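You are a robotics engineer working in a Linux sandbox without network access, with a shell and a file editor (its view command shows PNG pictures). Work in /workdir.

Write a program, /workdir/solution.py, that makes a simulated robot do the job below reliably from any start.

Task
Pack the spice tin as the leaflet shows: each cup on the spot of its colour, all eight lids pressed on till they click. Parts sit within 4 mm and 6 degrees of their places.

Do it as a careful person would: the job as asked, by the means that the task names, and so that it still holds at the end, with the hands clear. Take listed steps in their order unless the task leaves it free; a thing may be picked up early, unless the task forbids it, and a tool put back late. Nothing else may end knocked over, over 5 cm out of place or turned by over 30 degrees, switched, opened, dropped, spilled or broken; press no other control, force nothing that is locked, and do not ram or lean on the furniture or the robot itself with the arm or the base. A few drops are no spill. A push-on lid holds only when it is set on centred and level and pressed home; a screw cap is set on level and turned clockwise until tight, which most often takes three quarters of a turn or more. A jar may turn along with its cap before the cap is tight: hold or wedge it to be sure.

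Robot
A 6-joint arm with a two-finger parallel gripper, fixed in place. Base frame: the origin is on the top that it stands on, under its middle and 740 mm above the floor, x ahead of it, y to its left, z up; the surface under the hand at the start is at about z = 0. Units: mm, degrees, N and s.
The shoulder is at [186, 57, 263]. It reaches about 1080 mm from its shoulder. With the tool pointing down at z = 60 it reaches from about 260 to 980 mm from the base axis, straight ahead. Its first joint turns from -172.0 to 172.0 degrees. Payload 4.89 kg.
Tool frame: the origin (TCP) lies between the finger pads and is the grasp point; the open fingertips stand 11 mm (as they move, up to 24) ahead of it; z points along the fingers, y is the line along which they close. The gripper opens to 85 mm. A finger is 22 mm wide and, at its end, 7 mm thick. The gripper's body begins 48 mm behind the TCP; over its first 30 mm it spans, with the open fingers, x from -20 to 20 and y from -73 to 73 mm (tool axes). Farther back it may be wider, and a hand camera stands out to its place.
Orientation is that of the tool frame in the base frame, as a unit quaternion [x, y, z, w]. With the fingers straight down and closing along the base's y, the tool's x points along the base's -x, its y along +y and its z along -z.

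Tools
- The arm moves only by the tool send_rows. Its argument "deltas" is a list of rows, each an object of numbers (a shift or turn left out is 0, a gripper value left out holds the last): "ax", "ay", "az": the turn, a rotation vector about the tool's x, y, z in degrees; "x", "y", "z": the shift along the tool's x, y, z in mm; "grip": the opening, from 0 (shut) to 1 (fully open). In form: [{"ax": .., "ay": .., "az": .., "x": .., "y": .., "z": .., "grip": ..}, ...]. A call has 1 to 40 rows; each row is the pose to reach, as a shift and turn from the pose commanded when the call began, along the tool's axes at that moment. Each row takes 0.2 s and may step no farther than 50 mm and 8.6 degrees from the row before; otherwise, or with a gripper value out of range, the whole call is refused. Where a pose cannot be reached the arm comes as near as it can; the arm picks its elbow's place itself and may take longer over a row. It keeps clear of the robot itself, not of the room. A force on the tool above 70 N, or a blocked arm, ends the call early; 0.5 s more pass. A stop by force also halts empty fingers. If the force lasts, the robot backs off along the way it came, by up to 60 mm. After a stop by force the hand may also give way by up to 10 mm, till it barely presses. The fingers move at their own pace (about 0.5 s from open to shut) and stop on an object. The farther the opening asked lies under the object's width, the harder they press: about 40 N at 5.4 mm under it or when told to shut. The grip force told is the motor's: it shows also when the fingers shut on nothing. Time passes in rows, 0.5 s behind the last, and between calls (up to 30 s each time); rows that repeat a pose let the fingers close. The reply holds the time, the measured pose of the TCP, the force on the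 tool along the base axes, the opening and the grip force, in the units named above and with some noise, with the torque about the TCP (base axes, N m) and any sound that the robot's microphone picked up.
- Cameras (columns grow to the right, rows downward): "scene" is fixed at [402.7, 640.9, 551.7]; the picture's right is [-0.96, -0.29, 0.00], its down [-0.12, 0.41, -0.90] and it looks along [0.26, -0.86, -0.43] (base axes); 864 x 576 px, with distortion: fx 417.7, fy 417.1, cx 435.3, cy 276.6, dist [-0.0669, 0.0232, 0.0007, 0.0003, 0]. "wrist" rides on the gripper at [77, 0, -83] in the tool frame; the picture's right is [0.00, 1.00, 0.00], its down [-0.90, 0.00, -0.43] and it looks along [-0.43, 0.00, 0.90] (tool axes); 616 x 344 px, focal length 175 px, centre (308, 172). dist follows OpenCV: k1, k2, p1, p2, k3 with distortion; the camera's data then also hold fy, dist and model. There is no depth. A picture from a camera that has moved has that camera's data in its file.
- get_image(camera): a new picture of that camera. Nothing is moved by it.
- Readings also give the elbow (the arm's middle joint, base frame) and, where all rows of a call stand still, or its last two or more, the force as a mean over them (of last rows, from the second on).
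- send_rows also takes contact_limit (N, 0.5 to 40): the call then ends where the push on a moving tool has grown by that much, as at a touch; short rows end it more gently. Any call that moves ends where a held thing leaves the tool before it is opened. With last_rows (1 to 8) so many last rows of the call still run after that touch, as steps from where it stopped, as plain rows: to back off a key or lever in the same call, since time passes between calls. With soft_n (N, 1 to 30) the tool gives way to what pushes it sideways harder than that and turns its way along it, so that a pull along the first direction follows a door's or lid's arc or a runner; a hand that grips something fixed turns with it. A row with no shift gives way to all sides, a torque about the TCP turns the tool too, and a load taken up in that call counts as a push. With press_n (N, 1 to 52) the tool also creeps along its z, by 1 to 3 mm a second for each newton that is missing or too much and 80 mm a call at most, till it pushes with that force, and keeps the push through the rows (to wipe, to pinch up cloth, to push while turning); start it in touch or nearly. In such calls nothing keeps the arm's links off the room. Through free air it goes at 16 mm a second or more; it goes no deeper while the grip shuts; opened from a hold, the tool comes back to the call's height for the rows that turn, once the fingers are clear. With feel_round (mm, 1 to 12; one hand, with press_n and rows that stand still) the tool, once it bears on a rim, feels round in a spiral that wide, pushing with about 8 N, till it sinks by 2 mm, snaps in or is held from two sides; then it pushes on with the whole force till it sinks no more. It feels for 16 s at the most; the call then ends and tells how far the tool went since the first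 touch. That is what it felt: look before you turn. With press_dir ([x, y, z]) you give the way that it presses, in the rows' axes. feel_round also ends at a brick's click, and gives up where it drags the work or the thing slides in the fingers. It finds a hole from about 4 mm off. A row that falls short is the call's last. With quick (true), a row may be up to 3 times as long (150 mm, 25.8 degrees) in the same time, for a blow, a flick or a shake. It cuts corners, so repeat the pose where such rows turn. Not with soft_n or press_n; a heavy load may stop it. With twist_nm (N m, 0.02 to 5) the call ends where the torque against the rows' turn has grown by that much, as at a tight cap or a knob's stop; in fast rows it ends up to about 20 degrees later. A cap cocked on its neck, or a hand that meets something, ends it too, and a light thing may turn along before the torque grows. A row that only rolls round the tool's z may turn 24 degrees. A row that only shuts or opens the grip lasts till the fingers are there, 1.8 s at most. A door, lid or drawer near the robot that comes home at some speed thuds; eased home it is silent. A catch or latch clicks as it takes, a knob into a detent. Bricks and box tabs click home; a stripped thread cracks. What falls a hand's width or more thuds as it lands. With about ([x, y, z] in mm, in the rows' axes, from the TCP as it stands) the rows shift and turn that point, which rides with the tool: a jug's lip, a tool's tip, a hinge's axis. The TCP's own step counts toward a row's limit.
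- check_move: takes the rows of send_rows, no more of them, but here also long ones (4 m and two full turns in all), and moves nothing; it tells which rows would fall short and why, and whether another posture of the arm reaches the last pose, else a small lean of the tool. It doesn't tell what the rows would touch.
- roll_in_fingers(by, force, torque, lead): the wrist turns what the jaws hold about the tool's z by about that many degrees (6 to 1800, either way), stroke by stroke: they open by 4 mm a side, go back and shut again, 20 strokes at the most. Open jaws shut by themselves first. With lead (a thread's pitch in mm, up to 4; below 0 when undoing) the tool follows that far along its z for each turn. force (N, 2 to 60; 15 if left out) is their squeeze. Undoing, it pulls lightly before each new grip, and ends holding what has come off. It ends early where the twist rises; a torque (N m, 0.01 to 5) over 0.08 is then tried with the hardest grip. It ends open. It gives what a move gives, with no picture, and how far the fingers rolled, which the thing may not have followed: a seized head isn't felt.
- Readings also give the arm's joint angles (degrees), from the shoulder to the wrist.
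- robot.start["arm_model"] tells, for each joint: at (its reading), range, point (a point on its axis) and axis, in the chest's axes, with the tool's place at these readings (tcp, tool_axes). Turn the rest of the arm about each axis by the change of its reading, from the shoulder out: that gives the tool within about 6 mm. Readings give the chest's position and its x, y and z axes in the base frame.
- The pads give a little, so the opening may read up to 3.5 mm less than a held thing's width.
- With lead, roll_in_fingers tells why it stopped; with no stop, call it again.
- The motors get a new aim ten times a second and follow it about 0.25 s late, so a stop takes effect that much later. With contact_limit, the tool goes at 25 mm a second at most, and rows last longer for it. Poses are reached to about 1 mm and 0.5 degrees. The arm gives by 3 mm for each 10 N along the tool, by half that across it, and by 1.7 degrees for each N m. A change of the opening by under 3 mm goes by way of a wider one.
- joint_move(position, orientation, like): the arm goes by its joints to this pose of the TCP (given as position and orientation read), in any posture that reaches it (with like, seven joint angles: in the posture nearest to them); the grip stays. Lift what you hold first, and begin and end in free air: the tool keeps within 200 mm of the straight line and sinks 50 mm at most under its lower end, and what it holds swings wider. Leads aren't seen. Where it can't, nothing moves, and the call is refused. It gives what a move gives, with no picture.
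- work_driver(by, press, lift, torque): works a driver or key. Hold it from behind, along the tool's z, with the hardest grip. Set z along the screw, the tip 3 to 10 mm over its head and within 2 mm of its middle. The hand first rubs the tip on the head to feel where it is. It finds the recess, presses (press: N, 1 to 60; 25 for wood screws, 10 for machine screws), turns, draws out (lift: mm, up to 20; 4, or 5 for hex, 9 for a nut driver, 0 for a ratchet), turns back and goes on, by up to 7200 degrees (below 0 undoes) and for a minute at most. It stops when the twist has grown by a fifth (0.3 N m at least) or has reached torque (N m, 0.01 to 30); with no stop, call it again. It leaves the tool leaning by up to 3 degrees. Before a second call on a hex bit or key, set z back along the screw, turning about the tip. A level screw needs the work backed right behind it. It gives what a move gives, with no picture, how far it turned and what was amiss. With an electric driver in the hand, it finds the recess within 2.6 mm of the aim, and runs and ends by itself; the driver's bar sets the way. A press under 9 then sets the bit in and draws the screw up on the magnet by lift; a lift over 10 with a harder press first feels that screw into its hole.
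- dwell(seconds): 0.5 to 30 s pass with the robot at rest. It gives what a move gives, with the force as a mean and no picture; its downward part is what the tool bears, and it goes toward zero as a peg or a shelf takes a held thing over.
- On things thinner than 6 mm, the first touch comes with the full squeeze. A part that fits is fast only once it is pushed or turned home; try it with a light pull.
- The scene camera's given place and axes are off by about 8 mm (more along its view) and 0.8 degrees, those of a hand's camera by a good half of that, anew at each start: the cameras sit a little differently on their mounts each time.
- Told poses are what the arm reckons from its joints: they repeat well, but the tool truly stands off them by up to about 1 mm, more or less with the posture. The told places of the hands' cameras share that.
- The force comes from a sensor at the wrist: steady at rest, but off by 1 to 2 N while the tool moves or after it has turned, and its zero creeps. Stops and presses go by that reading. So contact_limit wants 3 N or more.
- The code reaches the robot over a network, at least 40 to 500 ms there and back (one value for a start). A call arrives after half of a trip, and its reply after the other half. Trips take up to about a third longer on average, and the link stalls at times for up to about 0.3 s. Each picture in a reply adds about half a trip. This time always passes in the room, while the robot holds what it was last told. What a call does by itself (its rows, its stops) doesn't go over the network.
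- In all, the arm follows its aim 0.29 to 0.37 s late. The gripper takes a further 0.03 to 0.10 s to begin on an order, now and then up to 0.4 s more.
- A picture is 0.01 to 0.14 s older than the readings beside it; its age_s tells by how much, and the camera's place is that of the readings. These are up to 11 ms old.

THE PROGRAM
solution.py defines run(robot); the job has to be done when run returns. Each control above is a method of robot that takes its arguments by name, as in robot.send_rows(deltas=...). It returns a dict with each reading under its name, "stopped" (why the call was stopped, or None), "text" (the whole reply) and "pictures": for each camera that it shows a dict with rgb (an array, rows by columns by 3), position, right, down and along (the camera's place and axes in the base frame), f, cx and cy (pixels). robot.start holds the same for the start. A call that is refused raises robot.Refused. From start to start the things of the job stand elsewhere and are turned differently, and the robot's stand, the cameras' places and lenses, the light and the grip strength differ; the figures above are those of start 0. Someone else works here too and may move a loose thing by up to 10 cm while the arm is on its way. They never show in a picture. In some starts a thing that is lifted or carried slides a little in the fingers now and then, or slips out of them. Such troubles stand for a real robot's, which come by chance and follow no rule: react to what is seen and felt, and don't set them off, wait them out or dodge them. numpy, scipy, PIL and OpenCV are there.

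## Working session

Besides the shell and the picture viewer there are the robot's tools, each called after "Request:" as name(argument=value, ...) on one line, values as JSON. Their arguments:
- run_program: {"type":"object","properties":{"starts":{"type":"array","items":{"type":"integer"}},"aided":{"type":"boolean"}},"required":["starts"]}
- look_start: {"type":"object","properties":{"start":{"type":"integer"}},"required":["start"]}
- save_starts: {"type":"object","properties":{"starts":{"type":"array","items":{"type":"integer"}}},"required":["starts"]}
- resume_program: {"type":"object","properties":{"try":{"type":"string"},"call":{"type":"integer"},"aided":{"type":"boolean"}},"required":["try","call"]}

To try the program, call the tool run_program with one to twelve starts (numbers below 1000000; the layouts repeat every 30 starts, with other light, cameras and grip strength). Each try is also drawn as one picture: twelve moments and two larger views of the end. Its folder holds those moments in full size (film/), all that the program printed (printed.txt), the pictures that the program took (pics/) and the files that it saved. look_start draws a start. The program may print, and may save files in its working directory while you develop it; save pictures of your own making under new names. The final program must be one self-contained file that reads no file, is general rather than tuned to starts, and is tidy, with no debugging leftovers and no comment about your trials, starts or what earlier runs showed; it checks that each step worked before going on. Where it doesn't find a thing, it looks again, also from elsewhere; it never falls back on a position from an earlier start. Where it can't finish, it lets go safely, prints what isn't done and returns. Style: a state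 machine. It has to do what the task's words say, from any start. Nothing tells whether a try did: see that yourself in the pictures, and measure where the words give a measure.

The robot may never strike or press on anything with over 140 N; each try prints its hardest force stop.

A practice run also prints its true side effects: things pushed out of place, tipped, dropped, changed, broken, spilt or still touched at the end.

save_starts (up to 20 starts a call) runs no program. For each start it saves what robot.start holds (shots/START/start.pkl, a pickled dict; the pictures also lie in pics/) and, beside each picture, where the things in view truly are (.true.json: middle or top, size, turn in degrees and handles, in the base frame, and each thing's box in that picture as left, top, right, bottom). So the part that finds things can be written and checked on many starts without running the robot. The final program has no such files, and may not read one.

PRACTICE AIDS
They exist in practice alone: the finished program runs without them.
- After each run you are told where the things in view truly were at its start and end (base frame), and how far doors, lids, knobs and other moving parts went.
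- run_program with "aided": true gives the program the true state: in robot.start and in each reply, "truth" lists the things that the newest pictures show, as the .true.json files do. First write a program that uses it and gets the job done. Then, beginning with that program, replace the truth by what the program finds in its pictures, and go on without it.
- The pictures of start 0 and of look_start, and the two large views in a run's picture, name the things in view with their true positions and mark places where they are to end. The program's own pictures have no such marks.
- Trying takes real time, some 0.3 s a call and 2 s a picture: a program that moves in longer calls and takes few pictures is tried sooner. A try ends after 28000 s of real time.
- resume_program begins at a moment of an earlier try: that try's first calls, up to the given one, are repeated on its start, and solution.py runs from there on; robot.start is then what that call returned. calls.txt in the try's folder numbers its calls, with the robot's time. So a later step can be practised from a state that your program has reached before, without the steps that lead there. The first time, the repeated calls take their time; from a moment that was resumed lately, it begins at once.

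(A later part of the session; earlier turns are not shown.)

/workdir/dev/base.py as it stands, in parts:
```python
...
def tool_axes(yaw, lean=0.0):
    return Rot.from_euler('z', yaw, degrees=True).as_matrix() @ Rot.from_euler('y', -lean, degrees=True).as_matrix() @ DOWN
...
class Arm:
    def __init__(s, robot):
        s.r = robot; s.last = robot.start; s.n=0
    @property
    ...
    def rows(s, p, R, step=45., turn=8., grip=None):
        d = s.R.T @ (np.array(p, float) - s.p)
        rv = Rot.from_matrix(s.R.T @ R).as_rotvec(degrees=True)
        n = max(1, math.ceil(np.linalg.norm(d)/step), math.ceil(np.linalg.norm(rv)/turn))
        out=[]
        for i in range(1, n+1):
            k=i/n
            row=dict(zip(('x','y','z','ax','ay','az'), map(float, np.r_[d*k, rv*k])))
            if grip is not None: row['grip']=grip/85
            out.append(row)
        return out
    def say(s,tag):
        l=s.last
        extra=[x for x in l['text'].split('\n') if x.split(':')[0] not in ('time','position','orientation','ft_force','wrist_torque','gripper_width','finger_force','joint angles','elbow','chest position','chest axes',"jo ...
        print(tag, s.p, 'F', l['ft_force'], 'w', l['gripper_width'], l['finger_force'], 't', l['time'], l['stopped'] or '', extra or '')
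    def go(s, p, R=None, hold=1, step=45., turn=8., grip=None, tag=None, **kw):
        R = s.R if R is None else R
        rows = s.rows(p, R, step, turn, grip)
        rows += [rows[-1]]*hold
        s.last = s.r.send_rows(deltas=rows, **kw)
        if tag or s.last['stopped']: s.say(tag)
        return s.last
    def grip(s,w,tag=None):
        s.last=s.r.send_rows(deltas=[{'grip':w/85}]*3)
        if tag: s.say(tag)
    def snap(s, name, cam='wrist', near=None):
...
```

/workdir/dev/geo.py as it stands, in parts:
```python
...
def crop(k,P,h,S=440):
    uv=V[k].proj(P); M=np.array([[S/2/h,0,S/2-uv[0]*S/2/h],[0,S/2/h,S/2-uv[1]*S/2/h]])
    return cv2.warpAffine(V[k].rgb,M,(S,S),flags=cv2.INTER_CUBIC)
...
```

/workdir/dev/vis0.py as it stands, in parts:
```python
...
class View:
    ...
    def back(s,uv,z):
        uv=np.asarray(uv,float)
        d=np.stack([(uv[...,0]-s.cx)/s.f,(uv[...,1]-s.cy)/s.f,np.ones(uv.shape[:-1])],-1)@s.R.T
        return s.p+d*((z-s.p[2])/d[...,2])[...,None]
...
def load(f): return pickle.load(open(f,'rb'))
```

Request:
run_program(starts=[0], aided=true)

```text
start 0: the program ran to its end; ended at 175 s after 107 calls; force stops 0; side effects: none; picture: runs/005_start0/film.png
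truly, at the start (base frame, mm): spice tin middle [700.0, -35.0, 42.0], turned -180.0 degrees; white spice cup middle [1045.0, -100.0, 30.0], turned -180.0 degrees; yellow spice cup middle [865.0, -10.0, 30.0], turned -180.0 degrees; red spice cup middle [1045.0, 80.0, 30.0], turned -180.0 degrees; green spice cup middle [955.0, -100.0, 30.0], turned -180.0 degrees; black spice cup middle [1045.0, -10.0, 30.0], turned -180.0 degrees; blue spice cup middle [955.0, -10.0, 30.0], turned -180.0 degrees; orange spice cup middle [865.0, -100.0, 30.0], turned -180.0 degrees; small clear lid middle [970.0, 133.0, 22.0], turned -180.0 degrees; small clear lid middle [880.0, 133.0, 22.0], turned -180.0 degrees; small clear lid middle [790.0, 133.0, 22.0], turned -180.0 degrees; small clear lid middle [700.0, 133.0, 22.0], turned -180.0 degrees; small clear lid middle [610.0, 133.0, 22.0], turned -180.0 degrees; small clear lid middle [520.0, 133.0, 22.0], turned -180.0 degrees; small clear lid middle [430.0, 133.0, 22.0], turned -180.0 degrees; large window lid middle [450.0, -35.0, 31.0], turned 180.0 degrees
truly, at the end (base frame, mm): spice tin middle [699.0, -36.0, 42.0], turned -178.0 degrees; white spice cup middle [699.0, -36.0, 34.0], turned -178.0 degrees; yellow spice cup middle [637.0, -35.0, 37.0], turned 179.0 degrees; red spice cup middle [669.0, -91.0, 34.0], turned 179.0 degrees; green spice cup middle [731.0, -89.0, 34.0], turned -178.0 degrees; black spice cup middle [761.0, -35.0, 34.0], turned -180.0 degrees; blue spice cup middle [729.0, 19.0, 34.0], turned 180.0 degrees; orange spice cup middle [855.0, -102.0, 30.0], turned 166.0 degrees; small clear lid middle [970.0, 133.0, 22.0], turned 180.0 degrees; small clear lid middle [880.0, 133.0, 22.0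], turned 180.0 degrees; small clear lid middle [790.0, 133.0, 22.0], turned 180.0 degrees; small clear lid middle [700.0, 133.0, 22.0], turned 180.0 degrees; small clear lid middle [610.0, 133.0, 22.0], turned 180.0 degrees; small clear lid middle [520.0, 133.0, 22.0], turned 180.0 degrees; small clear lid middle [430.0, 133.0, 22.0], turned 180.0 degrees; large window lid middle [450.0, -35.0, 31.0], turned 180.0 degrees
0.2, 0.1] w 0.0 30.1 t 119.1  ['mean force: [-0.37, -0.46, 0.09]']
down [668.5  18.4  53.8] F [0.2, 0.2, -1.0] w 0.0 29.5 t 122.0  
open [668.8  18.2  53.9] F [2.4, -0.5, -0.4] w 63.2 0.0 t 124.0  ['mean force: [1.53, -0.2, -0.51]']
up [668.5  18.5 123.3] F [0.3, 1.1, -0.3] w 63.6 0.1 t 126.0  
blue grip [955.4 -10.3  54.1] F [-0.1, -2.7, 3.4] w 57.1 39.5 t 135.2  ['mean force: [0.02, -2.51, 3.23]']
   truth blue_g blue spice cup [955.0, -10.0, 30.0] tilt 0 yaw 180.0 {}
lifted [934.5 -10.1 128.9] F [0.4, -2.7, 2.2] w 57.1 39.1 t 138.4  
   truth blue_h blue spice cup [731.0, 18.0, 102.0] tilt 0 yaw 180.0 {}
low [731.1  17.9  70.6] F [0.2, 0.1, -1.5] w 57.1 39.9 t 144.8  ['mean force: [0.37, 0.65, -1.29]']
down [731.1  18.   63. ] F [-0.8, -0.1, 0.1] w 57.1 40.0 t 146.7 stopped in row 6: the force on the tool changed by as much as was asked; the commanded pose now lies on the row's line, as far along as the tool got ["stopped in row 6: the force on the tool changed by as much as was asked; the commanded pose now lies on the row's line, as far along as the tool got"]
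   truth blue_d blue spice cup [731.0, 18.0, 39.0] tilt 1 yaw 180.0 {}
open [731.2  18.2  63.1] F [-0.2, -0.1, 0.4] w 63.2 0.1 t 148.5  ['mean force: [-0.31, -0.24, 0.11]']
up [731.5  18.1 133.2] F [0.2, -0.4, 0.1] w 63.2 0.1 t 150.6  
   truth blue_u blue spice cup [729.0, 19.0, 34.0] tilt 0 yaw 180.0 {}
black grip [1048.8  -10.    53.7] F [0.6, 1.5, -0.5] w 58.0 39.7 t 158.1  ['mean force: [0.64, 1.78, -0.49]']
   truth black_g black spice cup [1044.0, -10.0, 30.0] tilt 0 yaw -180.0 {}
lifted [1029.2   -9.7  128. ] F [1.8, 1.8, -1.3] w 58.0 39.1 t 161.2  
   truth black_h black spice cup [762.0, -34.0, 101.0] tilt 0 yaw 180.0 {}
low [765.9 -34.9  69.9] F [0.4, -1.0, -1.4] w 58.0 39.7 t 168.0  ['mean force: [0.64, -1.17, -1.1]']
down [765.8 -34.3  58.1] F [0.1, 1.1, -0.9] w 58.0 39.3 t 170.4 stopped in row 9: the force on the tool changed by as much as was asked; the commanded pose now lies on the row's line, as far along as the tool got ["stopped in row 9: the force on the tool changed by as much as was asked; the commanded pose now lies on the row's line, as far along as the tool got"]
   truth black_d black spice cup [761.0, -35.0, 35.0] tilt 1 yaw -180.0 {}
open [766.2 -35.3  58.7] F [0.3, 0.1, 0.3] w 63.2 0.1 t 172.3  ['mean force: [0.18, 0.38, -0.14]']
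up [766.4 -35.1 128.6] F [0.0, 0.1, -0.3] w 63.2 0.1 t 174.3  
   truth black_u black spice cup [761.0, -35.0, 34.0] tilt 0 yaw -180.0 {}
```

```bash
cd /workdir; cut -c1-170 runs/005_start0/printed.txt | head -60 | sed -e "s/: the force on the tool changed.*//" 
```

```text
white grip [1042.6 -100.1   53.7] F [0.4, 0.7, 2.8] w 58.4 39.6 t 11.9  ['mean force: [0.44, 0.83, 1.97]']
   truth white_g white spice cup [1045.0, -100.0, 30.0] tilt 0 yaw -180.0 {}
lifted [1022.9  -99.9  128.4] F [0.8, 1.3, -0.9] w 58.4 39.8 t 15.2  
   truth white_h spice tin [700.0, -35.0, 42.0] tilt 0 yaw 180.0 {}
   truth white_h white spice cup [700.0, -35.0, 101.0] tilt 0 yaw -180.0 {}
low [698.  -34.6  69.4] F [-0.6, 0.0, -0.3] w 58.4 39.9 t 22.5  ['mean force: [-0.18, 0.02, -0.52]']
down [698.6 -35.5  57.9] F [-0.3, 1.3, 0.5] w 58.4 39.8 t 24.8 stopped in row 8
   truth white_d spice tin [700.0, -35.0, 42.0] tilt 0 yaw 180.0 {}
   truth white_d white spice cup [701.0, -36.0, 34.0] tilt 0 yaw 180.0 {}
open [698.7 -35.5  57.9] F [0.3, 0.4, 0.0] w 63.2 0.2 t 26.7  ['mean force: [0.38, 0.68, -0.06]']
up [698.2 -35.5 128. ] F [-0.4, 0.7, -0.4] w 63.2 0.0 t 28.8  
   truth white_u spice tin [700.0, -35.0, 42.0] tilt 0 yaw 180.0 {}
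   truth white_u white spice cup [701.0, -36.0, 34.0] tilt 0 yaw 180.0 {}
green grip [954.9 -99.7  54.1] F [-0.5, 1.1, -2.0] w 58.4 39.8 t 36.5  ['mean force: [-0.66, 0.73, -1.4]']
   truth green_g green spice cup [955.0, -100.0, 30.0] tilt 0 yaw -180.0 {}
lifted [ 934.9 -100.1  128.5] F [0.1, 1.2, -2.1] w 58.4 39.4 t 39.6  
   truth green_h green spice cup [731.0, -89.0, 101.0] tilt 0 yaw -180.0 {}
low [730.8 -88.7  70.3] F [-0.3, 0.1, -0.1] w 58.4 39.9 t 45.9  ['mean force: [0.0, 0.46, -0.28]']
down [730.8 -89.   58.2] F [0.0, 0.0, 0.0] w 58.4 39.0 t 48.5 stopped in row 9
   truth green_d green spice cup [731.0, -89.0, 34.0] tilt 0 yaw -180.0 {}
open [730.8 -89.   58.2] F [-0.3, 0.1, -0.6] w 63.2 0.1 t 50.4  ['mean force: [-0.19, 0.21, -0.35]']
up [730.6 -88.9 128.3] F [-0.4, 0.2, -0.1] w 63.2 0.1 t 52.4  
   truth green_u green spice cup [731.0, -89.0, 34.0] tilt 0 yaw 180.0 {}
red grip [1043.1   78.5   53.8] F [1.1, -0.3, 4.6] w 57.1 39.4 t 61.2  ['mean force: [1.01, -0.76, 3.89]']
   truth red_g red spice cup [1045.0, 80.0, 30.0] tilt 0 yaw 180.0 {}
lifted [1023.5   78.   128. ] F [0.7, -1.0, 1.0] w 57.1 40.0 t 64.3  
   truth red_h red spice cup [670.0, -89.0, 102.0] tilt 0 yaw 180.0 {}
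low [667.4 -90.6  69.3] F [0.6, -0.8, -2.2] w 57.1 39.5 t 72.0  ['mean force: [0.61, -0.67, -2.03]']
down [667.5 -90.5  68.7] F [-0.3, 1.0, 0.8] w 57.1 39.3 t 73.3 stopped in row 3
   truth red_d red spice cup [670.0, -89.0, 45.0] tilt 0 yaw 179.0 {}
open [667.6 -90.5  68.5] F [-0.4, 0.0, 1.2] w 63.2 0.4 t 75.2  ['mean force: [-0.39, 0.61, 1.07]']
up [667.  -90.1 138.6] F [-0.6, 1.3, 0.5] w 63.2 0.1 t 77.3  
   truth red_u red spice cup [669.0, -93.0, 34.0] tilt 0 yaw 178.0 {}
yellow grip [865.3 -10.3  53.9] F [-1.0, 1.1, -0.7] w 57.1 40.1 t 85.2  ['mean force: [-1.07, 1.03, -0.48]']
   truth yellow_g yellow spice cup [865.0, -10.0, 30.0] tilt 0 yaw 180.0 {}
lifted [845.4  -9.7 127.8] F [-1.3, 1.4, -1.5] w 57.1 39.3 t 88.4  
   truth yellow_h yellow spice cup [637.0, -35.0, 102.0] tilt 0 yaw 180.0 {}
low [637.8 -34.5  70.3] F [-0.1, -0.2, -0.6] w 57.1 39.7 t 94.8  ['mean force: [0.02, 0.0, -0.8]']
down [638.2 -35.5  63.7] F [0.7, -0.6, 0.9] w 57.1 39.7 t 96.8 stopped in row 6
   truth yellow_d yellow spice cup [638.0, -35.0, 40.0] tilt 1 yaw 180.0 {}
open [638.3 -35.5  63.7] F [0.2, 0.0, 0.2] w 63.2 0.2 t 99.0  ['mean force: [0.43, -0.21, 0.28]']
up [637.9 -35.3 133. ] F [-0.5, 0.3, -0.7] w 63.2 0.0 t 101.0  
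   truth yellow_u yellow spice cup [638.0, -37.0, 37.0] tilt 9 yaw 178.0 {}
orange grip [864.2 -99.7  54.3] F [-0.4, 1.1, 1.6] w 57.1 39.7 t 108.7  ['mean force: [-0.43, 0.89, 0.63]']
   truth orange_g orange spice cup [864.0, -100.0, 30.0] tilt 0 yaw 179.0 {}
lifted [844.9 -99.9 128.8] F [0.7, 0.9, -1.9] w 0.0 30.2 t 112.6 stopped in row 3: the held thing left the tool; the commanded pose is now the measured one ['stopped in r
low [669.3  18.6  70.2] F [-0.2, -0.2, 0.1] w 0.0 30.1 t 119.1  ['mean force: [-0.37, -0.46, 0.09]']
down [668.5  18.4  53.8] F [0.2, 0.2, -1.0] w 0.0 29.5 t 122.0  
open [668.8  18.2  53.9] F [2.4, -0.5, -0.4] w 63.2 0.0 t 124.0  ['mean force: [1.53, -0.2, -0.51]']
up [668.5  18.5 123.3] F [0.3, 1.1, -0.3] w 63.6 0.1 t 126.0  
blue grip [955.4 -10.3  54.1] F [-0.1, -2.7, 3.4] w 57.1 39.5 t 135.2  ['mean force: [0.02, -2.51, 3.23]']
   truth blue_g blue spice cup [955.0, -10.0, 30.0] tilt 0 yaw 180.0 {}
lifted [934.5 -10.1 128.9] F [0.4, -2.7, 2.2] w 57.1 39.1 t 138.4  
   truth blue_h blue spice cup [731.0, 18.0, 102.0] tilt 0 yaw 180.0 {}
low [731.1  17.9  70.6] F [0.2, 0.1, -1.5] w 57.1 39.9 t 144.8  ['mean force: [0.37, 0.65, -1.29]']
down [731.1  18.   63. ] F [-0.8, -0.1, 0.1] w 57.1 40.0 t 146.7 stopped in row 6
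   truth blue_d blue spice cup [731.0, 18.0, 39.0] tilt 1 yaw 180.0 {}
open [731.2  18.2  63.1] F [-0.2, -0.1, 0.4] w 63.2 0.1 t 148.5  ['mean force: [-0.31, -0.24, 0.11]']
up [731.5  18.1 133.2] F [0.2, -0.4, 0.1] w 63.2 0.1 t 150.6  
   truth blue_u blue spice cup [729.0, 19.0, 34.0] tilt 0 yaw 180.0 {}
```

```bash
cd /workdir; cat > dev/mont.py <<'E'
import sys,pickle
from PIL import Image
def get(f):
    if f.endswith('.pkl'):
        p=pickle.load(open(f,'rb'))['pictures']; return Image.fromarray(list(p.values())[0]['rgb'])
    return Image.open(f).convert('RGB')
d=sys.argv[1]; cols=int(sys.argv[2]); sc=float(sys.argv[3]); crop=eval(sys.argv[4]); fs=sys.argv[5:]
ims=[get(d+'/'+f) for f in fs]
if crop: ims=[i.crop(crop) for i in ims]
ims=[i.resize((int(i.width*sc),int(i.height*sc)),Image.LANCZOS) for i in ims]
w=max(i.width for i in ims);h=max(i.height for i in ims)
W=Image.new('RGB',(w*cols,h*((len(ims)+cols-1)//cols)))
for k,i in enumerate(ims): W.paste(i,(k%cols*w,k//cols*h))
W.save('/workdir/m.png')
E
python3 dev/mont.py runs/005_start0 3 1.2 "(108,0,508,344)" white_h.pkl green_d.pkl yellow_u.pkl orange_g.pkl black_h.pkl black_u.pkl
```

```text
(no output)
```

View /workdir/m.png

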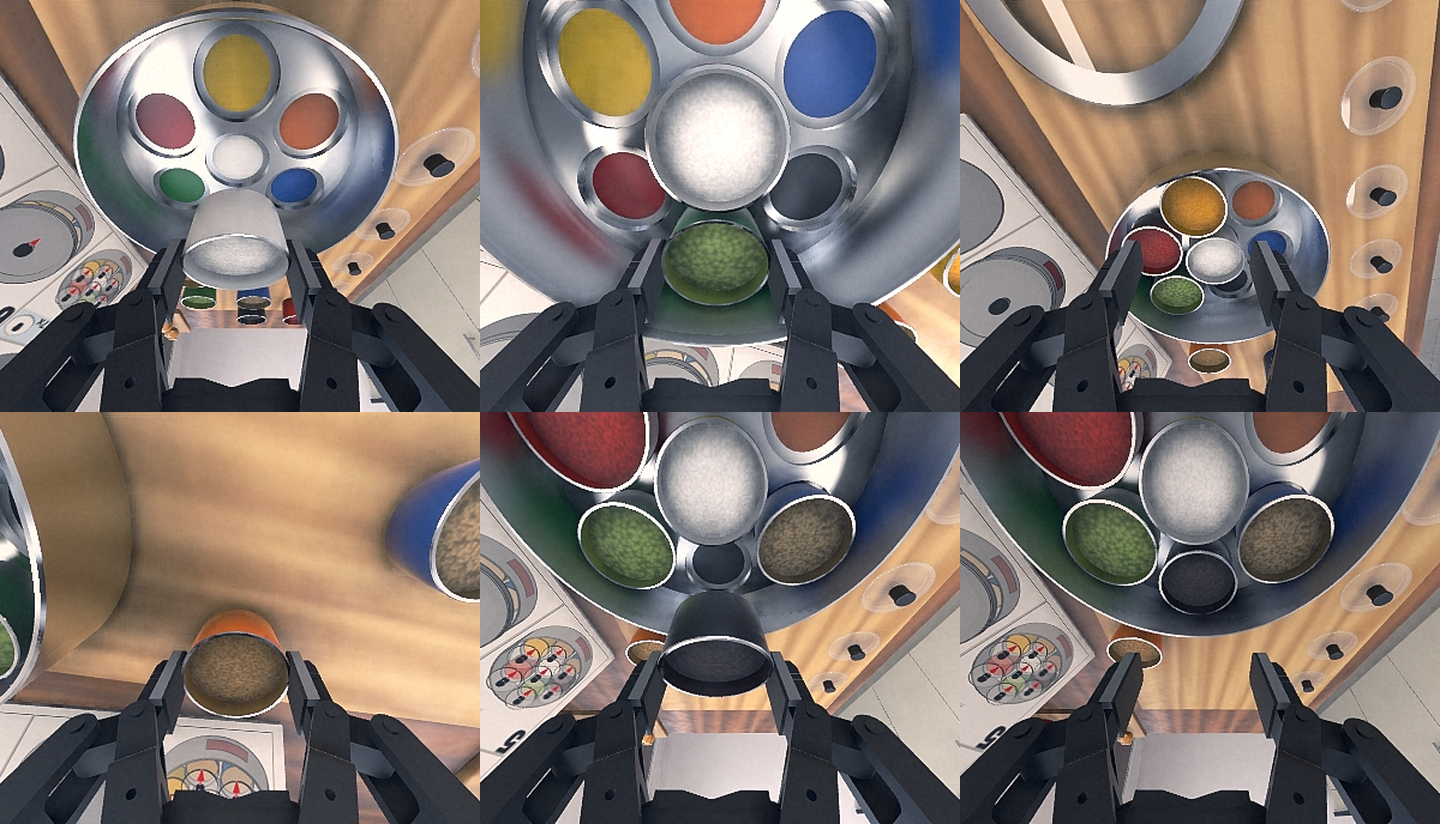

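```bash
cd /workdir; python3 - <<'E'
s=open('dev/base.py').read()
s=s.replace("s.r = robot; s.last = robot.start; s.n=0","s.r = robot; s.last = robot.start; s.n=0; s.cp,s.cR=s.p,s.R")
s=s.replace("d = s.R.T @ (np.array(p, float) - s.p)","d = s.cR.T @ (np.array(p, float) - s.cp)").replace("Rot.from_matrix(s.R.T @ R)","Rot.from_matrix(s.cR.T @ R)")
s=s.replace("R = s.R if R is None else R","R = s.cR if R is None else R")
s=s.replace("        if tag or s.last['stopped']: s.say(tag)","        s.cp,s.cR=np.array(p,float),R\n        if s.last['stopped'] or 'press_n' in kw: s.cp=s.p\n        if tag or s.last['stopped']: s.say(tag)")
s=s.replace("l['stopped'] or '', extra or ''","[e.replace('the force on the tool changed by as much as was asked; the commanded pose now lies on the row\\'s line, as far along as the tool got','touch') for e in extra] or ''")
open('dev/base.py','w').write(s)
E
cat dev/base.py > solution.py; cat >> solution.py <<'E'

def run(robot):
    a=Arm(robot)
    R=tool_axes(0)
    for name,c,t,mode in [('l0',(790,133),(699,-36),'steps'),('l1',(700,133),(731,-89),'press'),('l2',(610,133),(761+1.5,-35),'press'),('l3',(520,133),(729,19+3),'press'),('l4',(430,133),(669+3,-91),'feel')]:
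        k=np.array([c[0],c[1],20+24.5]); s=np.array([t[0],t[1],20+24.5+36.5])
        a.go(k+[0,0,80],R,grip=34)
        a.go(k+[0,0,20],R); a.snap(name+'_p')
        a.go(k,R,step=10,hold=2)
        a.grip(0,name+' grip'); a.snap(name+'_g',near=k)
        a.go(k+[0,0,70],R,step=20,tag='lifted')
        a.go(s+[0,0,33],R,step=30,hold=2); a.snap(name+'_h',near=s)
        a.go(s+[0,0,8],R,step=15,hold=2); a.snap(name+'_l',near=s)
        a.go(s+[0,0,-4],R,step=2,contact_limit=4,tag='down'); a.snap(name+'_d',near=s)
        if mode=='steps':
            for i in range(10):
                a.go(a.cp-[0,0,1],R,hold=2,tag='step')
                if a.last['ft_force'][2]>35: break
        elif mode=='press':
            a.go(a.cp,R,hold=10,press_n=25,tag='press')
        else:
            a.go(a.cp,R,hold=10,press_n=25,feel_round=4,tag='feel')
        a.snap(name+'_e',near=s)
        a.grip(30,'open')
        a.go(a.p+[0,0,50],R,step=15,tag='up'); a.snap(name+'_u',near=s)
    k=np.array([450,-35,32+23.7]); s=np.array([699,-36,32+23.7+47])
    name='big'
    a.go(k+[0,0,80],R,grip=50)
    a.go(k,R,step=15,hold=2)
    a.grip(0,name+' grip'); a.snap(name+'_g',near=k)
    a.go(k+[0,0,75],R,step=20,hold=3,tag='lifted')
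    a.go(s+[0,0,28],R,step=30,hold=2); a.snap(name+'_h',near=s)
    a.go(s+[0,0,-8],R,step=2,contact_limit=4,tag='down'); a.snap(name+'_d',near=s)
    for i in range(25):
        a.go(a.cp-[0,0,1.5],R,hold=2,tag='step')
        if a.last['ft_force'][2]>45: break
    a.snap(name+'_e',near=s)
    a.grip(50,'open')
    a.go(a.p+[0,0,50],R,step=15,tag='up'); a.snap(name+'_u',near=s)
E
```

```text
(no output)
```

Request:
resume_program(try="runs/005_start0", call=106, aided=true)

```text
start 0: the program ran to its end; ended at 363 s after 132 calls; force stops 0; side effects: none; picture: runs/006_start0/film.png
truly, at the start (base frame, mm): spice tin middle [700.0, -35.0, 42.0], turned -180.0 degrees; white spice cup middle [1045.0, -100.0, 30.0], turned -180.0 degrees; yellow spice cup middle [865.0, -10.0, 30.0], turned -180.0 degrees; red spice cup middle [1045.0, 80.0, 30.0], turned -180.0 degrees; green spice cup middle [955.0, -100.0, 30.0], turned -180.0 degrees; black spice cup middle [1045.0, -10.0, 30.0], turned -180.0 degrees; blue spice cup middle [955.0, -10.0, 30.0], turned -180.0 degrees; orange spice cup middle [865.0, -100.0, 30.0], turned -180.0 degrees; small clear lid middle [970.0, 133.0, 22.0], turned -180.0 degrees; small clear lid middle [880.0, 133.0, 22.0], turned -180.0 degrees; small clear lid middle [790.0, 133.0, 22.0], turned -180.0 degrees; small clear lid middle [700.0, 133.0, 22.0], turned -180.0 degrees; small clear lid middle [610.0, 133.0, 22.0], turned -180.0 degrees; small clear lid middle [520.0, 133.0, 22.0], turned -180.0 degrees; small clear lid middle [430.0, 133.0, 22.0], turned -180.0 degrees; large window lid middle [450.0, -35.0, 31.0], turned 180.0 degrees
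truly, at the end (base frame, mm): spice tin middle [701.0, -36.0, 42.0], turned -178.0 degrees; white spice cup middle [702.0, -36.0, 34.0], turned -177.0 degrees; yellow spice cup middle [639.0, -36.0, 37.0], turned 179.0 degrees; red spice cup middle [673.0, -92.0, 34.0], turned -176.0 degrees; green spice cup middle [733.0, -89.0, 34.0], turned -177.0 degrees; black spice cup middle [764.0, -35.0, 34.0], turned -179.0 degrees; blue spice cup middle [730.0, 20.0, 34.0], turned 178.0 degrees; orange spice cup middle [855.0, -102.0, 30.0], turned 166.0 degrees; small clear lid middle [970.0, 133.0, 22.0], turned -180.0 degrees; small clear lid middle [880.0, 133.0, 22.0], turned -180.0 degrees; small clear lid middle [702.0, -36.0, 58.0], turned -180.0 degrees; small clear lid middle [733.0, -89.0, 58.0], turned 180.0 degrees; small clear lid middle [764.0, -35.0, 58.0], turned -180.0 degrees; small clear lid middle [730.0, 20.0, 58.0], turned 179.0 degrees; small clear lid middle [673.0, -92.0, 58.0], turned -178.0 degrees; large window lid middle [701.0, -36.0, 81.0], turned 180.0 degrees
, 10.08]']
step [697.9 -36.4 106.7] F [-2.8, -0.1, 10.1] w 30.0 40.1 t 335.0 ['mean force: [-3.33, 0.21, 10.56]', 'heard: snap']
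step [697.9 -36.4 106.5] F [-3.6, 0.7, 12.3] w 30.0 39.8 t 336.4 ['mean force: [-3.68, 0.55, 12.18]']
step [697.9 -36.4 106.3] F [-5.1, 0.9, 17.2] w 30.0 39.6 t 337.9 ['mean force: [-5.27, 0.8, 17.2]']
step [698.  -36.4 106.2] F [-6.1, 0.9, 19.7] w 30.0 39.7 t 339.3 ['mean force: [-6.32, 1.07, 19.56]']
step [698.1 -36.4 106.2] F [-5.6, -1.3, 21.7] w 30.0 39.9 t 340.7 ['mean force: [-5.83, -1.22, 21.79]']
step [698.1 -36.4 105.9] F [-6.7, -1.4, 25.6] w 30.0 39.7 t 342.1 ['mean force: [-6.96, -1.17, 25.67]']
step [698.2 -36.4 105.8] F [-7.5, -1.2, 28.5] w 30.0 39.7 t 343.6 ['mean force: [-7.7, -1.33, 28.32]']
step [698.4 -36.4 105.5] F [-7.7, -1.4, 29.6] w 30.0 39.8 t 345.0 ['mean force: [-7.75, -1.22, 29.49]']
step [698.7 -36.2 104. ] F [-5.8, 0.4, 29.2] w 29.6 39.9 t 346.4 ['mean force: [-5.59, 0.44, 29.66]']
step [699.2 -36.5 102.3] F [-5.5, 0.7, 29.9] w 29.6 39.4 t 347.9 ['mean force: [-5.72, 0.31, 29.92]']
step [699.5 -36.4 101. ] F [-5.5, 0.8, 29.9] w 29.6 39.9 t 349.3 ['mean force: [-5.8, 0.65, 30.12]']
step [699.7 -36.4 100.1] F [-4.1, 1.4, 29.9] w 29.6 39.6 t 350.7 ['mean force: [-4.37, 1.52, 30.48]']
step [699.7 -36.4 100. ] F [-5.0, 1.6, 32.2] w 29.6 39.7 t 352.1 ['mean force: [-5.2, 1.63, 32.31]']
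step [699.8 -36.4  99.9] F [-5.9, 1.5, 37.4] w 29.6 40.0 t 353.6 ['mean force: [-6.0, 2.05, 36.98]']
step [699.9 -36.4  99.9] F [-7.0, 1.9, 39.6] w 29.6 39.6 t 355.0 ['mean force: [-6.81, 2.07, 39.71]']
step [700.  -36.4  99.8] F [-8.7, 2.9, 44.3] w 29.6 40.1 t 356.5 ['mean force: [-8.47, 2.87, 44.27]']
step [700.1 -36.4  99.8] F [-9.8, 3.1, 46.5] w 29.6 40.1 t 357.9 ['mean force: [-9.64, 3.09, 46.66]']
   truth big_e spice tin [701.0, -36.0, 42.0] tilt 0 yaw -178.0 {}
   truth big_e white spice cup [701.0, -36.0, 34.0] tilt 0 yaw -177.0 {}
   truth big_e small clear lid [701.0, -36.0, 58.0] tilt 0 yaw -180.0 {}
   truth big_e large window lid [701.0, -36.0, 81.0] tilt 0 yaw 180.0 {}
open [700.2 -36.4  99.8] F [-0.3, -0.1, -0.4] w 50.4 0.0 t 361.1 ['mean force: [-0.18, -0.27, -0.49]']
up [700.3 -36.6 149.3] F [-0.2, 0.1, 0.5] w 50.4 0.0 t 363.1 
   truth big_u spice tin [701.0, -36.0, 42.0] tilt 0 yaw -178.0 {}
   truth big_u white spice cup [702.0, -36.0, 34.0] tilt 0 yaw -177.0 {}
   truth big_u small clear lid [702.0, -36.0, 58.0] tilt 0 yaw -180.0 {}
   truth big_u large window lid [701.0, -36.0, 81.0] tilt 0 yaw 180.0 {}
```

```bash
cd /workdir; grep -v "truth .*_[hlpg] " runs/006_start0/printed.txt | grep -v "truth.*spice tin" | sed -e 's/mean force/mf/; s/small clear //; s/ {}//' | cut -c1-260 | head -92
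```

```text
l0 grip [790.4 133.2  45.2] F [-0.1, -0.5, 0.2] w 15.5 39.6 t 181.3 ['mf: [-0.27, -0.35, 0.16]']
lifted [790.6 132.2 115.3] F [-1.0, -1.1, 0.6] w 15.5 39.7 t 183.4 
down [698.8 -35.8  82.6] F [0.0, 0.0, 0.8] w 15.5 39.6 t 190.0 ['stopped in row 6: touch']
   truth l0_d white spice cup [698.0, -36.0, 34.0] tilt 0 yaw -177.0
   truth l0_d lid [698.0, -36.0, 59.0] tilt 0 yaw -180.0
step [698.8 -35.8  82.5] F [-0.3, 0.2, 2.9] w 15.5 39.7 t 191.6 ['mf: [-0.46, 0.24, 2.48]']
step [699.  -35.8  82.4] F [-1.3, -0.7, 4.5] w 15.5 39.9 t 193.1 ['mf: [-1.15, -0.34, 4.31]']
step [699.2 -36.1  82.4] F [-1.6, -0.1, 7.5] w 15.5 39.2 t 194.6 ['mf: [-1.83, 0.08, 7.21]']
step [699.4 -35.8  82.3] F [-2.1, -1.1, 9.4] w 15.5 39.5 t 196.0 ['mf: [-2.28, -1.19, 9.04]']
step [699.2 -35.9  81.2] F [-1.7, 0.5, 9.4] w 15.5 40.0 t 197.4 ['mf: [-1.75, 0.38, 9.32]', 'heard: snap']
step [699.5 -36.   81.2] F [-3.0, 0.1, 11.8] w 15.5 39.9 t 198.8 ['mf: [-2.9, 0.37, 11.64]']
step [699.5 -35.9  81.2] F [-0.3, -1.2, 13.4] w 15.5 40.0 t 200.2 ['mf: [-1.08, -0.55, 12.85]']
step [699.7 -35.9  81.2] F [-1.7, 0.1, 15.7] w 15.5 40.5 t 201.7 ['mf: [-3.37, 0.43, 15.54]']
step [699.7 -36.1  81. ] F [-2.2, -0.2, 18.1] w 15.5 39.7 t 203.1 ['mf: [-2.02, -0.46, 17.6]']
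step [699.9 -36.   81. ] F [-2.3, -0.1, 20.2] w 15.5 39.8 t 204.6 ['mf: [-2.6, -0.15, 19.74]']
   truth l0_e white spice cup [700.0, -36.0, 34.0] tilt 0 yaw -177.0
   truth l0_e lid [700.0, -36.0, 58.0] tilt 0 yaw -180.0
open [699.9 -36.   81.2] F [-0.5, 0.4, 0.4] w 29.6 0.0 t 206.8 ['mf: [-0.36, 0.28, 0.69]']
up [699.8 -35.9 131.4] F [0.0, -0.1, -0.2] w 29.6 0.0 t 208.7 
   truth l0_u white spice cup [700.0, -36.0, 34.0] tilt 0 yaw -177.0
   truth l0_u lid [700.0, -36.0, 58.0] tilt 0 yaw -180.0
l1 grip [701.2 132.8  45.2] F [-0.1, 0.1, 0.5] w 15.5 39.8 t 215.8 ['mf: [0.01, -0.01, 0.32]']
lifted [700.8 132.8 115.3] F [-1.0, -0.3, -0.5] w 15.5 39.5 t 218.0 
down [731.5 -89.   82. ] F [-0.1, -0.5, 1.2] w 15.5 40.2 t 224.9 ['stopped in row 6: touch']
   truth l1_d green spice cup [731.0, -89.0, 34.0] tilt 0 yaw -177.0
   truth l1_d lid [730.0, -89.0, 59.0] tilt 0 yaw 180.0
press [732.5 -89.1  80.8] F [-3.7, 0.0, 25.9] w 15.5 40.0 t 228.2 ['mf: [-2.99, 1.29, 21.53]', 'heard: snap']
   truth l1_e green spice cup [731.0, -89.0, 34.0] tilt 0 yaw -177.0
   truth l1_e lid [731.0, -89.0, 58.0] tilt 0 yaw 180.0
open [732.6 -89.2  79.8] F [-0.5, -0.1, 0.4] w 29.6 0.0 t 230.5 ['mf: [-0.34, -0.08, 0.74]']
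up [730.6 -89.1 118.1] F [0.4, -0.8, -0.3] w 29.6 0.1 t 232.3 
   truth l1_u green spice cup [731.0, -89.0, 34.0] tilt 0 yaw -177.0
   truth l1_u lid [731.0, -89.0, 58.0] tilt 0 yaw 180.0
l2 grip [611.  133.4  42.1] F [-2.6, -2.1, 23.4] w 15.5 40.0 t 240.1 ['mf: [-2.87, -1.74, 22.52]']
lifted [609.2 132.9 103.6] F [-0.2, 0.1, 0.0] w 15.5 39.4 t 242.3 
down [761.1 -34.9  78.7] F [-0.1, 1.2, -0.7] w 15.5 39.6 t 248.5 ['heard: snap', 'stopped in row 3: touch']
   truth l2_d black spice cup [761.0, -35.0, 34.0] tilt 0 yaw -179.0
   truth l2_d lid [761.0, -35.0, 58.0] tilt 0 yaw -180.0
press [762.  -34.5  78.3] F [-5.5, 3.7, 24.8] w 15.5 40.0 t 251.9 ['mf: [-5.85, 3.23, 21.66]']
   truth l2_e black spice cup [762.0, -35.0, 34.0] tilt 0 yaw -180.0
   truth l2_e lid [762.0, -35.0, 58.0] tilt 0 yaw -180.0
open [762.1 -34.4  78.6] F [0.4, 0.2, -0.6] w 30.4 0.2 t 254.6 ['mf: [-0.1, 0.44, -0.17]']
up [761.  -34.9 116.9] F [-0.2, 0.3, -0.9] w 30.4 0.0 t 256.4 
   truth l2_u black spice cup [762.0, -35.0, 34.0] tilt 0 yaw -179.0
   truth l2_u lid [762.0, -35.0, 58.0] tilt 0 yaw -180.0
l3 grip [521.7 133.7  42.3] F [0.0, -1.1, 23.0] w 15.5 39.7 t 265.3 ['mf: [-1.02, -0.41, 22.99]']
lifted [519.7 133.8 103.5] F [-0.7, 0.8, -1.3] w 15.5 39.6 t 267.4 
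down [729.   20.4  78.5] F [0.6, -2.4, 0.6] w 15.5 39.3 t 273.6 ['heard: snap', 'stopped in row 3: touch']
   truth l3_d blue spice cup [728.0, 20.0, 34.0] tilt 0 yaw 178.0
   truth l3_d lid [728.0, 20.0, 58.0] tilt 0 yaw 179.0
press [729.6  20.5  78.5] F [-3.5, -2.4, 24.6] w 15.5 39.4 t 276.9 ['mf: [-4.04, -2.16, 21.86]']
   truth l3_e blue spice cup [729.0, 20.0, 34.0] tilt 0 yaw 178.0
   truth l3_e lid [729.0, 21.0, 58.0] tilt 0 yaw 179.0
open [729.5  20.4  78.7] F [0.3, 0.0, -0.5] w 30.4 0.1 t 279.6 ['mf: [0.32, -0.09, -0.54]']
up [728.   21.3 116.8] F [0.1, 0.1, -1.2] w 30.4 0.3 t 281.5 
   truth l3_u blue spice cup [728.0, 20.0, 34.0] tilt 0 yaw 178.0
   truth l3_u lid [728.0, 20.0, 58.0] tilt 0 yaw 179.0
l4 grip [430.2 134.5  41.9] F [-1.1, -3.3, 26.2] w 15.5 39.5 t 290.4 ['mf: [-2.64, -3.56, 26.16]']
lifted [429.1 135.5 103.2] F [0.2, 0.5, -1.1] w 15.5 38.8 t 292.5 
down [670.1 -90.6  78.4] F [0.5, -0.1, 0.1] w 15.5 38.7 t 299.2 ['stopped in row 3: touch']
   truth l4_d red spice cup [671.0, -90.0, 34.0] tilt 0 yaw 179.0
   truth l4_d lid [671.0, -90.0, 58.0] tilt 0 yaw -179.0
feel [671.2 -92.3  78.5] F [-1.1, 1.3, 0.7] w 15.5 39.0 t 309.3 ['mf: [-1.1, -0.55, 7.88]', 'the tool went since the first touch: [1.2, -2.2, 0.2]', 'stopped in row 11: it sank and bears again, or is held from two sides; the commanded pose is now the measured 
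   truth l4_e red spice cup [671.0, -92.0, 34.0] tilt 0 yaw -176.0
   truth l4_e lid [672.0, -92.0, 58.0] tilt 0 yaw -178.0
open [671.1 -92.3  78.2] F [0.1, 0.1, -0.4] w 29.6 0.0 t 311.4 ['mf: [-0.16, 0.8, 0.46]']
up [671.  -93.6 127. ] F [0.8, 0.0, -0.7] w 29.6 0.1 t 313.2 
   truth l4_u red spice cup [671.0, -92.0, 34.0] tilt 0 yaw -176.0
   truth l4_u lid [671.0, -92.0, 58.0] tilt 0 yaw -178.0
big grip [448.7 -39.6  57.2] F [0.6, 0.3, -0.7] w 30.0 39.5 t 319.7 ['mf: [0.04, 0.36, 0.11]']
lifted [448.7 -41.4 132.3] F [0.4, -0.1, -2.1] w 30.0 39.9 t 322.2 ['mf: [0.01, 0.3, -2.27]']
down [698.1 -36.3 108.4] F [0.2, -1.1, -0.1] w 30.0 40.4 t 329.0 ['stopped in row 14: touch']
   truth big_d white spice cup [700.0, -36.0, 34.0] tilt 0 yaw -177.0
   truth big_d lid [700.0, -36.0, 58.0] tilt 0 yaw -180.0
   truth big_d large window lid [700.0, -36.0, 82.0] tilt 0 yaw 180.0
step [698.1 -36.3 108.2] F [0.3, -0.4, 2.4] w 30.0 40.2 t 330.7 ['mf: [0.21, -0.38, 2.06]']
step [698.2 -36.3 108.1] F [-0.3, -0.1, 5.9] w 30.0 39.7 t 332.1 ['mf: [-0.55, -0.09, 5.74]']
step [698.3 -36.3 107.9] F [-2.4, 0.2, 10.4] w 30.0 40.0 t 333.6 ['mf: [-2.08, 0.25, 10.08]']
step [697.9 -36.4 106.7] F [-2.8, -0.1, 10.1] w 30.0 40.1 t 335.0 ['mf: [-3.33, 0.21, 10.56]', 'heard: snap']
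step [697.9 -36.4 106.5] F [-3.6, 0.7, 12.3] w 30.0 39.8 t 336.4 ['mf: [-3.68, 0.55, 12.18]']
step [697.9 -36.4 106.3] F [-5.1, 0.9, 17.2] w 30.0 39.6 t 337.9 ['mf: [-5.27, 0.8, 17.2]']
step [698.  -36.4 106.2] F [-6.1, 0.9, 19.7] w 30.0 39.7 t 339.3 ['mf: [-6.32, 1.07, 19.56]']
step [698.1 -36.4 106.2] F [-5.6, -1.3, 21.7] w 30.0 39.9 t 340.7 ['mf: [-5.83, -1.22, 21.79]']
step [698.1 -36.4 105.9] F [-6.7, -1.4, 25.6] w 30.0 39.7 t 342.1 ['mf: [-6.96, -1.17, 25.67]']
step [698.2 -36.4 105.8] F [-7.5, -1.2, 28.5] w 30.0 39.7 t 343.6 ['mf: [-7.7, -1.33, 28.32]']
step [698.4 -36.4 105.5] F [-7.7, -1.4, 29.6] w 30.0 39.8 t 345.0 ['mf: [-7.75, -1.22, 29.49]']
step [698.7 -36.2 104. ] F [-5.8, 0.4, 29.2] w 29.6 39.9 t 346.4 ['mf: [-5.59, 0.44, 29.66]']
step [699.2 -36.5 102.3] F [-5.5, 0.7, 29.9] w 29.6 39.4 t 347.9 ['mf: [-5.72, 0.31, 29.92]']
step [699.5 -36.4 101. ] F [-5.5, 0.8, 29.9] w 29.6 39.9 t 349.3 ['mf: [-5.8, 0.65, 30.12]']
step [699.7 -36.4 100.1] F [-4.1, 1.4, 29.9] w 29.6 39.6 t 350.7 ['mf: [-4.37, 1.52, 30.48]']
step [699.7 -36.4 100. ] F [-5.0, 1.6, 32.2] w 29.6 39.7 t 352.1 ['mf: [-5.2, 1.63, 32.31]']
step [699.8 -36.4  99.9] F [-5.9, 1.5, 37.4] w 29.6 40.0 t 353.6 ['mf: [-6.0, 2.05, 36.98]']
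```

```bash
cd /workdir; python3 dev/mont.py runs/006_start0 4 1.8 "(188,70,428,310)" l0_g.pkl l0_h.pkl l0_d.pkl l0_u.pkl l1_h.pkl l4_u.pkl big_h.pkl big_u.pkl
```

```text
(no output)
```

View /workdir/m.png

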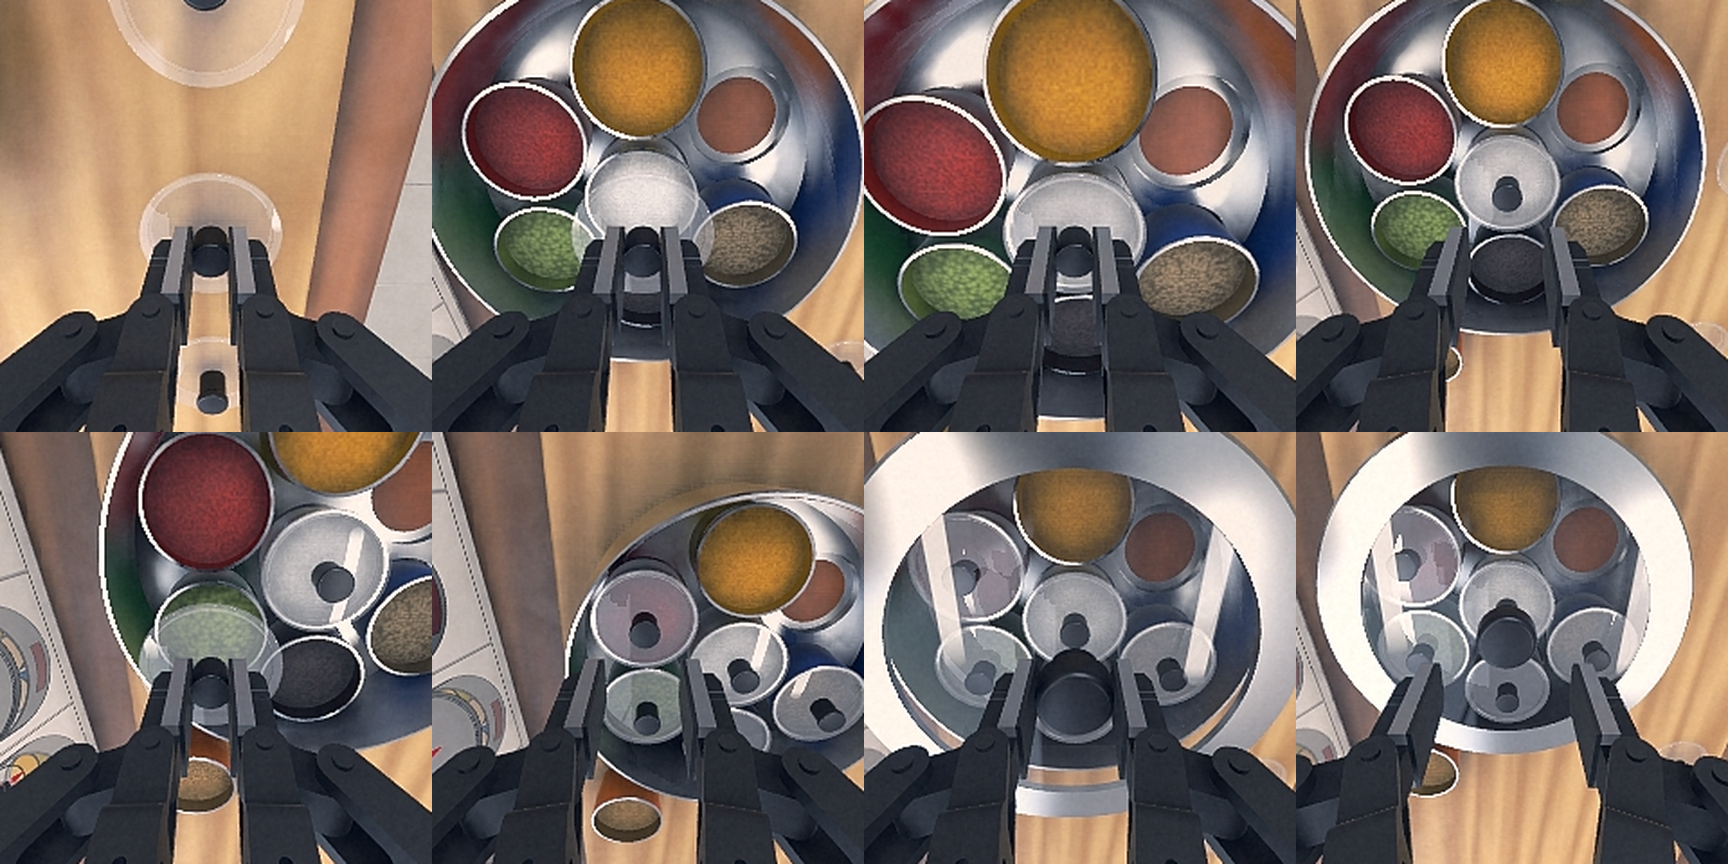

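```bash
cd /workdir; grep "^feel" runs/006_start0/printed.txt | cut -c200-; python3 - <<'E'
import sys; sys.path.insert(0,'dev')
from vis0 import *
np.set_printoptions(precision=0,suppress=True)
corr=np.load('dev/corr0.npy')
v=View(load('runs/003_start0/v7.pkl')['pictures']['wrist'],corr)
# leaflet corners in the rotated crop -> original pixels
def orig(x,y): return np.array([615-(x/2+58),343-y/2])
for x,y in [(240,430),(686,418)]: print('foot',v.back(orig(x,y),0))
def tri(rays):
    A=sum(np.eye(3)-np.outer(d,d) for p,d in rays); b=sum((np.eye(3)-np.outer(d,d))@p for p,d in rays); return np.linalg.solve(A,b)
def ray(v,uv):
    d=v.R@[(uv[0]-v.cx)/v.f,(uv[1]-v.cy)/v.f,1]; return v.p,d/np.linalg.norm(d)
s=View(load('shots/0/start.pkl')['pictures']['scene'])
print('top right',tri([ray(v,orig(661,128)),ray(s,(513,214))]))
for x,y in [(95,322),(150,322)]: print('chutney',v.back(orig(x,y),40))
v0=View(load('runs/003_start0/v0.pkl')['pictures']['wrist'],corr)
v2=View(load('runs/004_start0/c15.pkl')['pictures']['wrist'],corr)
cv2.imwrite('m.png',cv2.resize(np.hstack([v0.rgb,v2.rgb]),None,fx=1.4,fy=1.4,interpolation=cv2.INTER_CUBIC)[...,::-1])
E
```

```text
n, or is held from two sides; the commanded pose is now the measured one']
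foot [ 927. -192.    0.]
foot [ 496. -209.    0.]
top right [ 507. -347.  257.]
chutney [1235. -372.   40.]
chutney [1160. -372.   40.]
```

View /workdir/m.png

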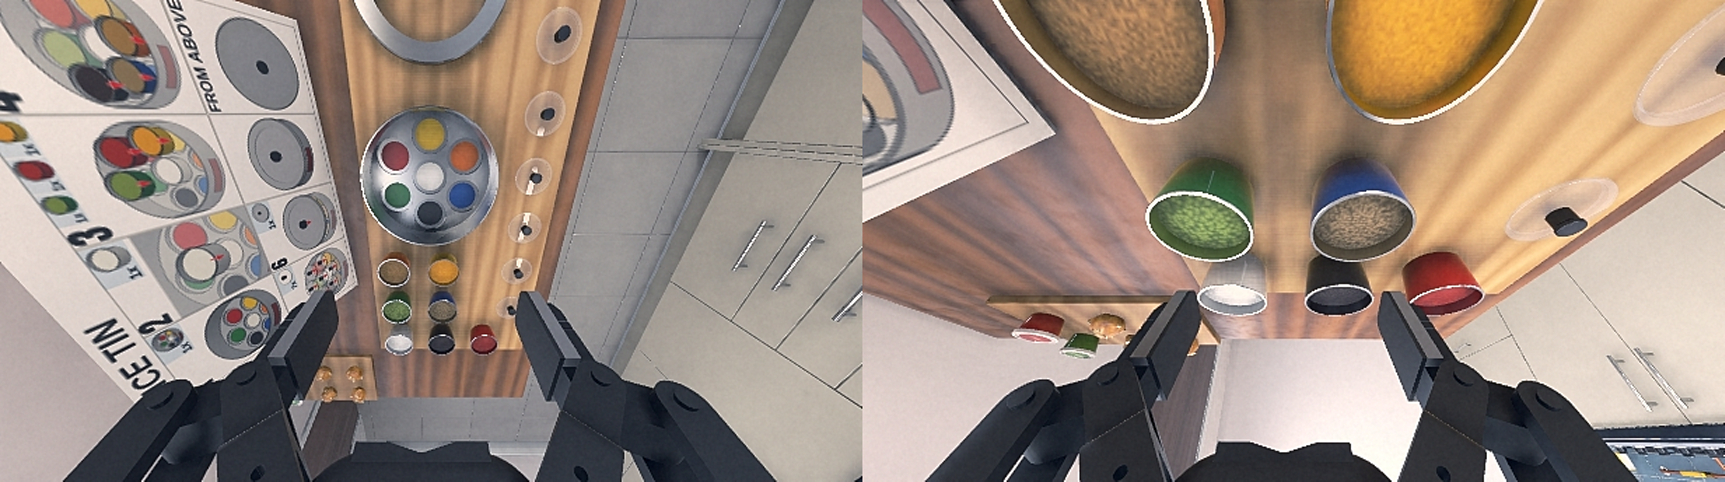

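```bash
cd /workdir; cat dev/base.py > solution.py; cat >> solution.py <<'E'

def run(robot):
    a=Arm(robot)
    a.go([a.p[0],a.p[1],340], tool_axes(0))
    k=0
    for p,yaw,lean in [((650,0,340),0,0),((720,-30,115),0,0),((700,0,115),90,0),((700,-60,115),-90,0),((680,-30,115),0,25),((750,-30,115),0,-25),
        ((900,0,220),0,0),((1040,-10,115),0,22),((950,-95,112),-60,0),((865,-5,112),0,0),((790,137,112),0,0),((600,40,200),0,0),((450,-30,112),0,0)]:
        a.go(p,tool_axes(yaw,lean),hold=1); a.snap(f'c{k}'); k+=1
E
```

```text
(no output)
```

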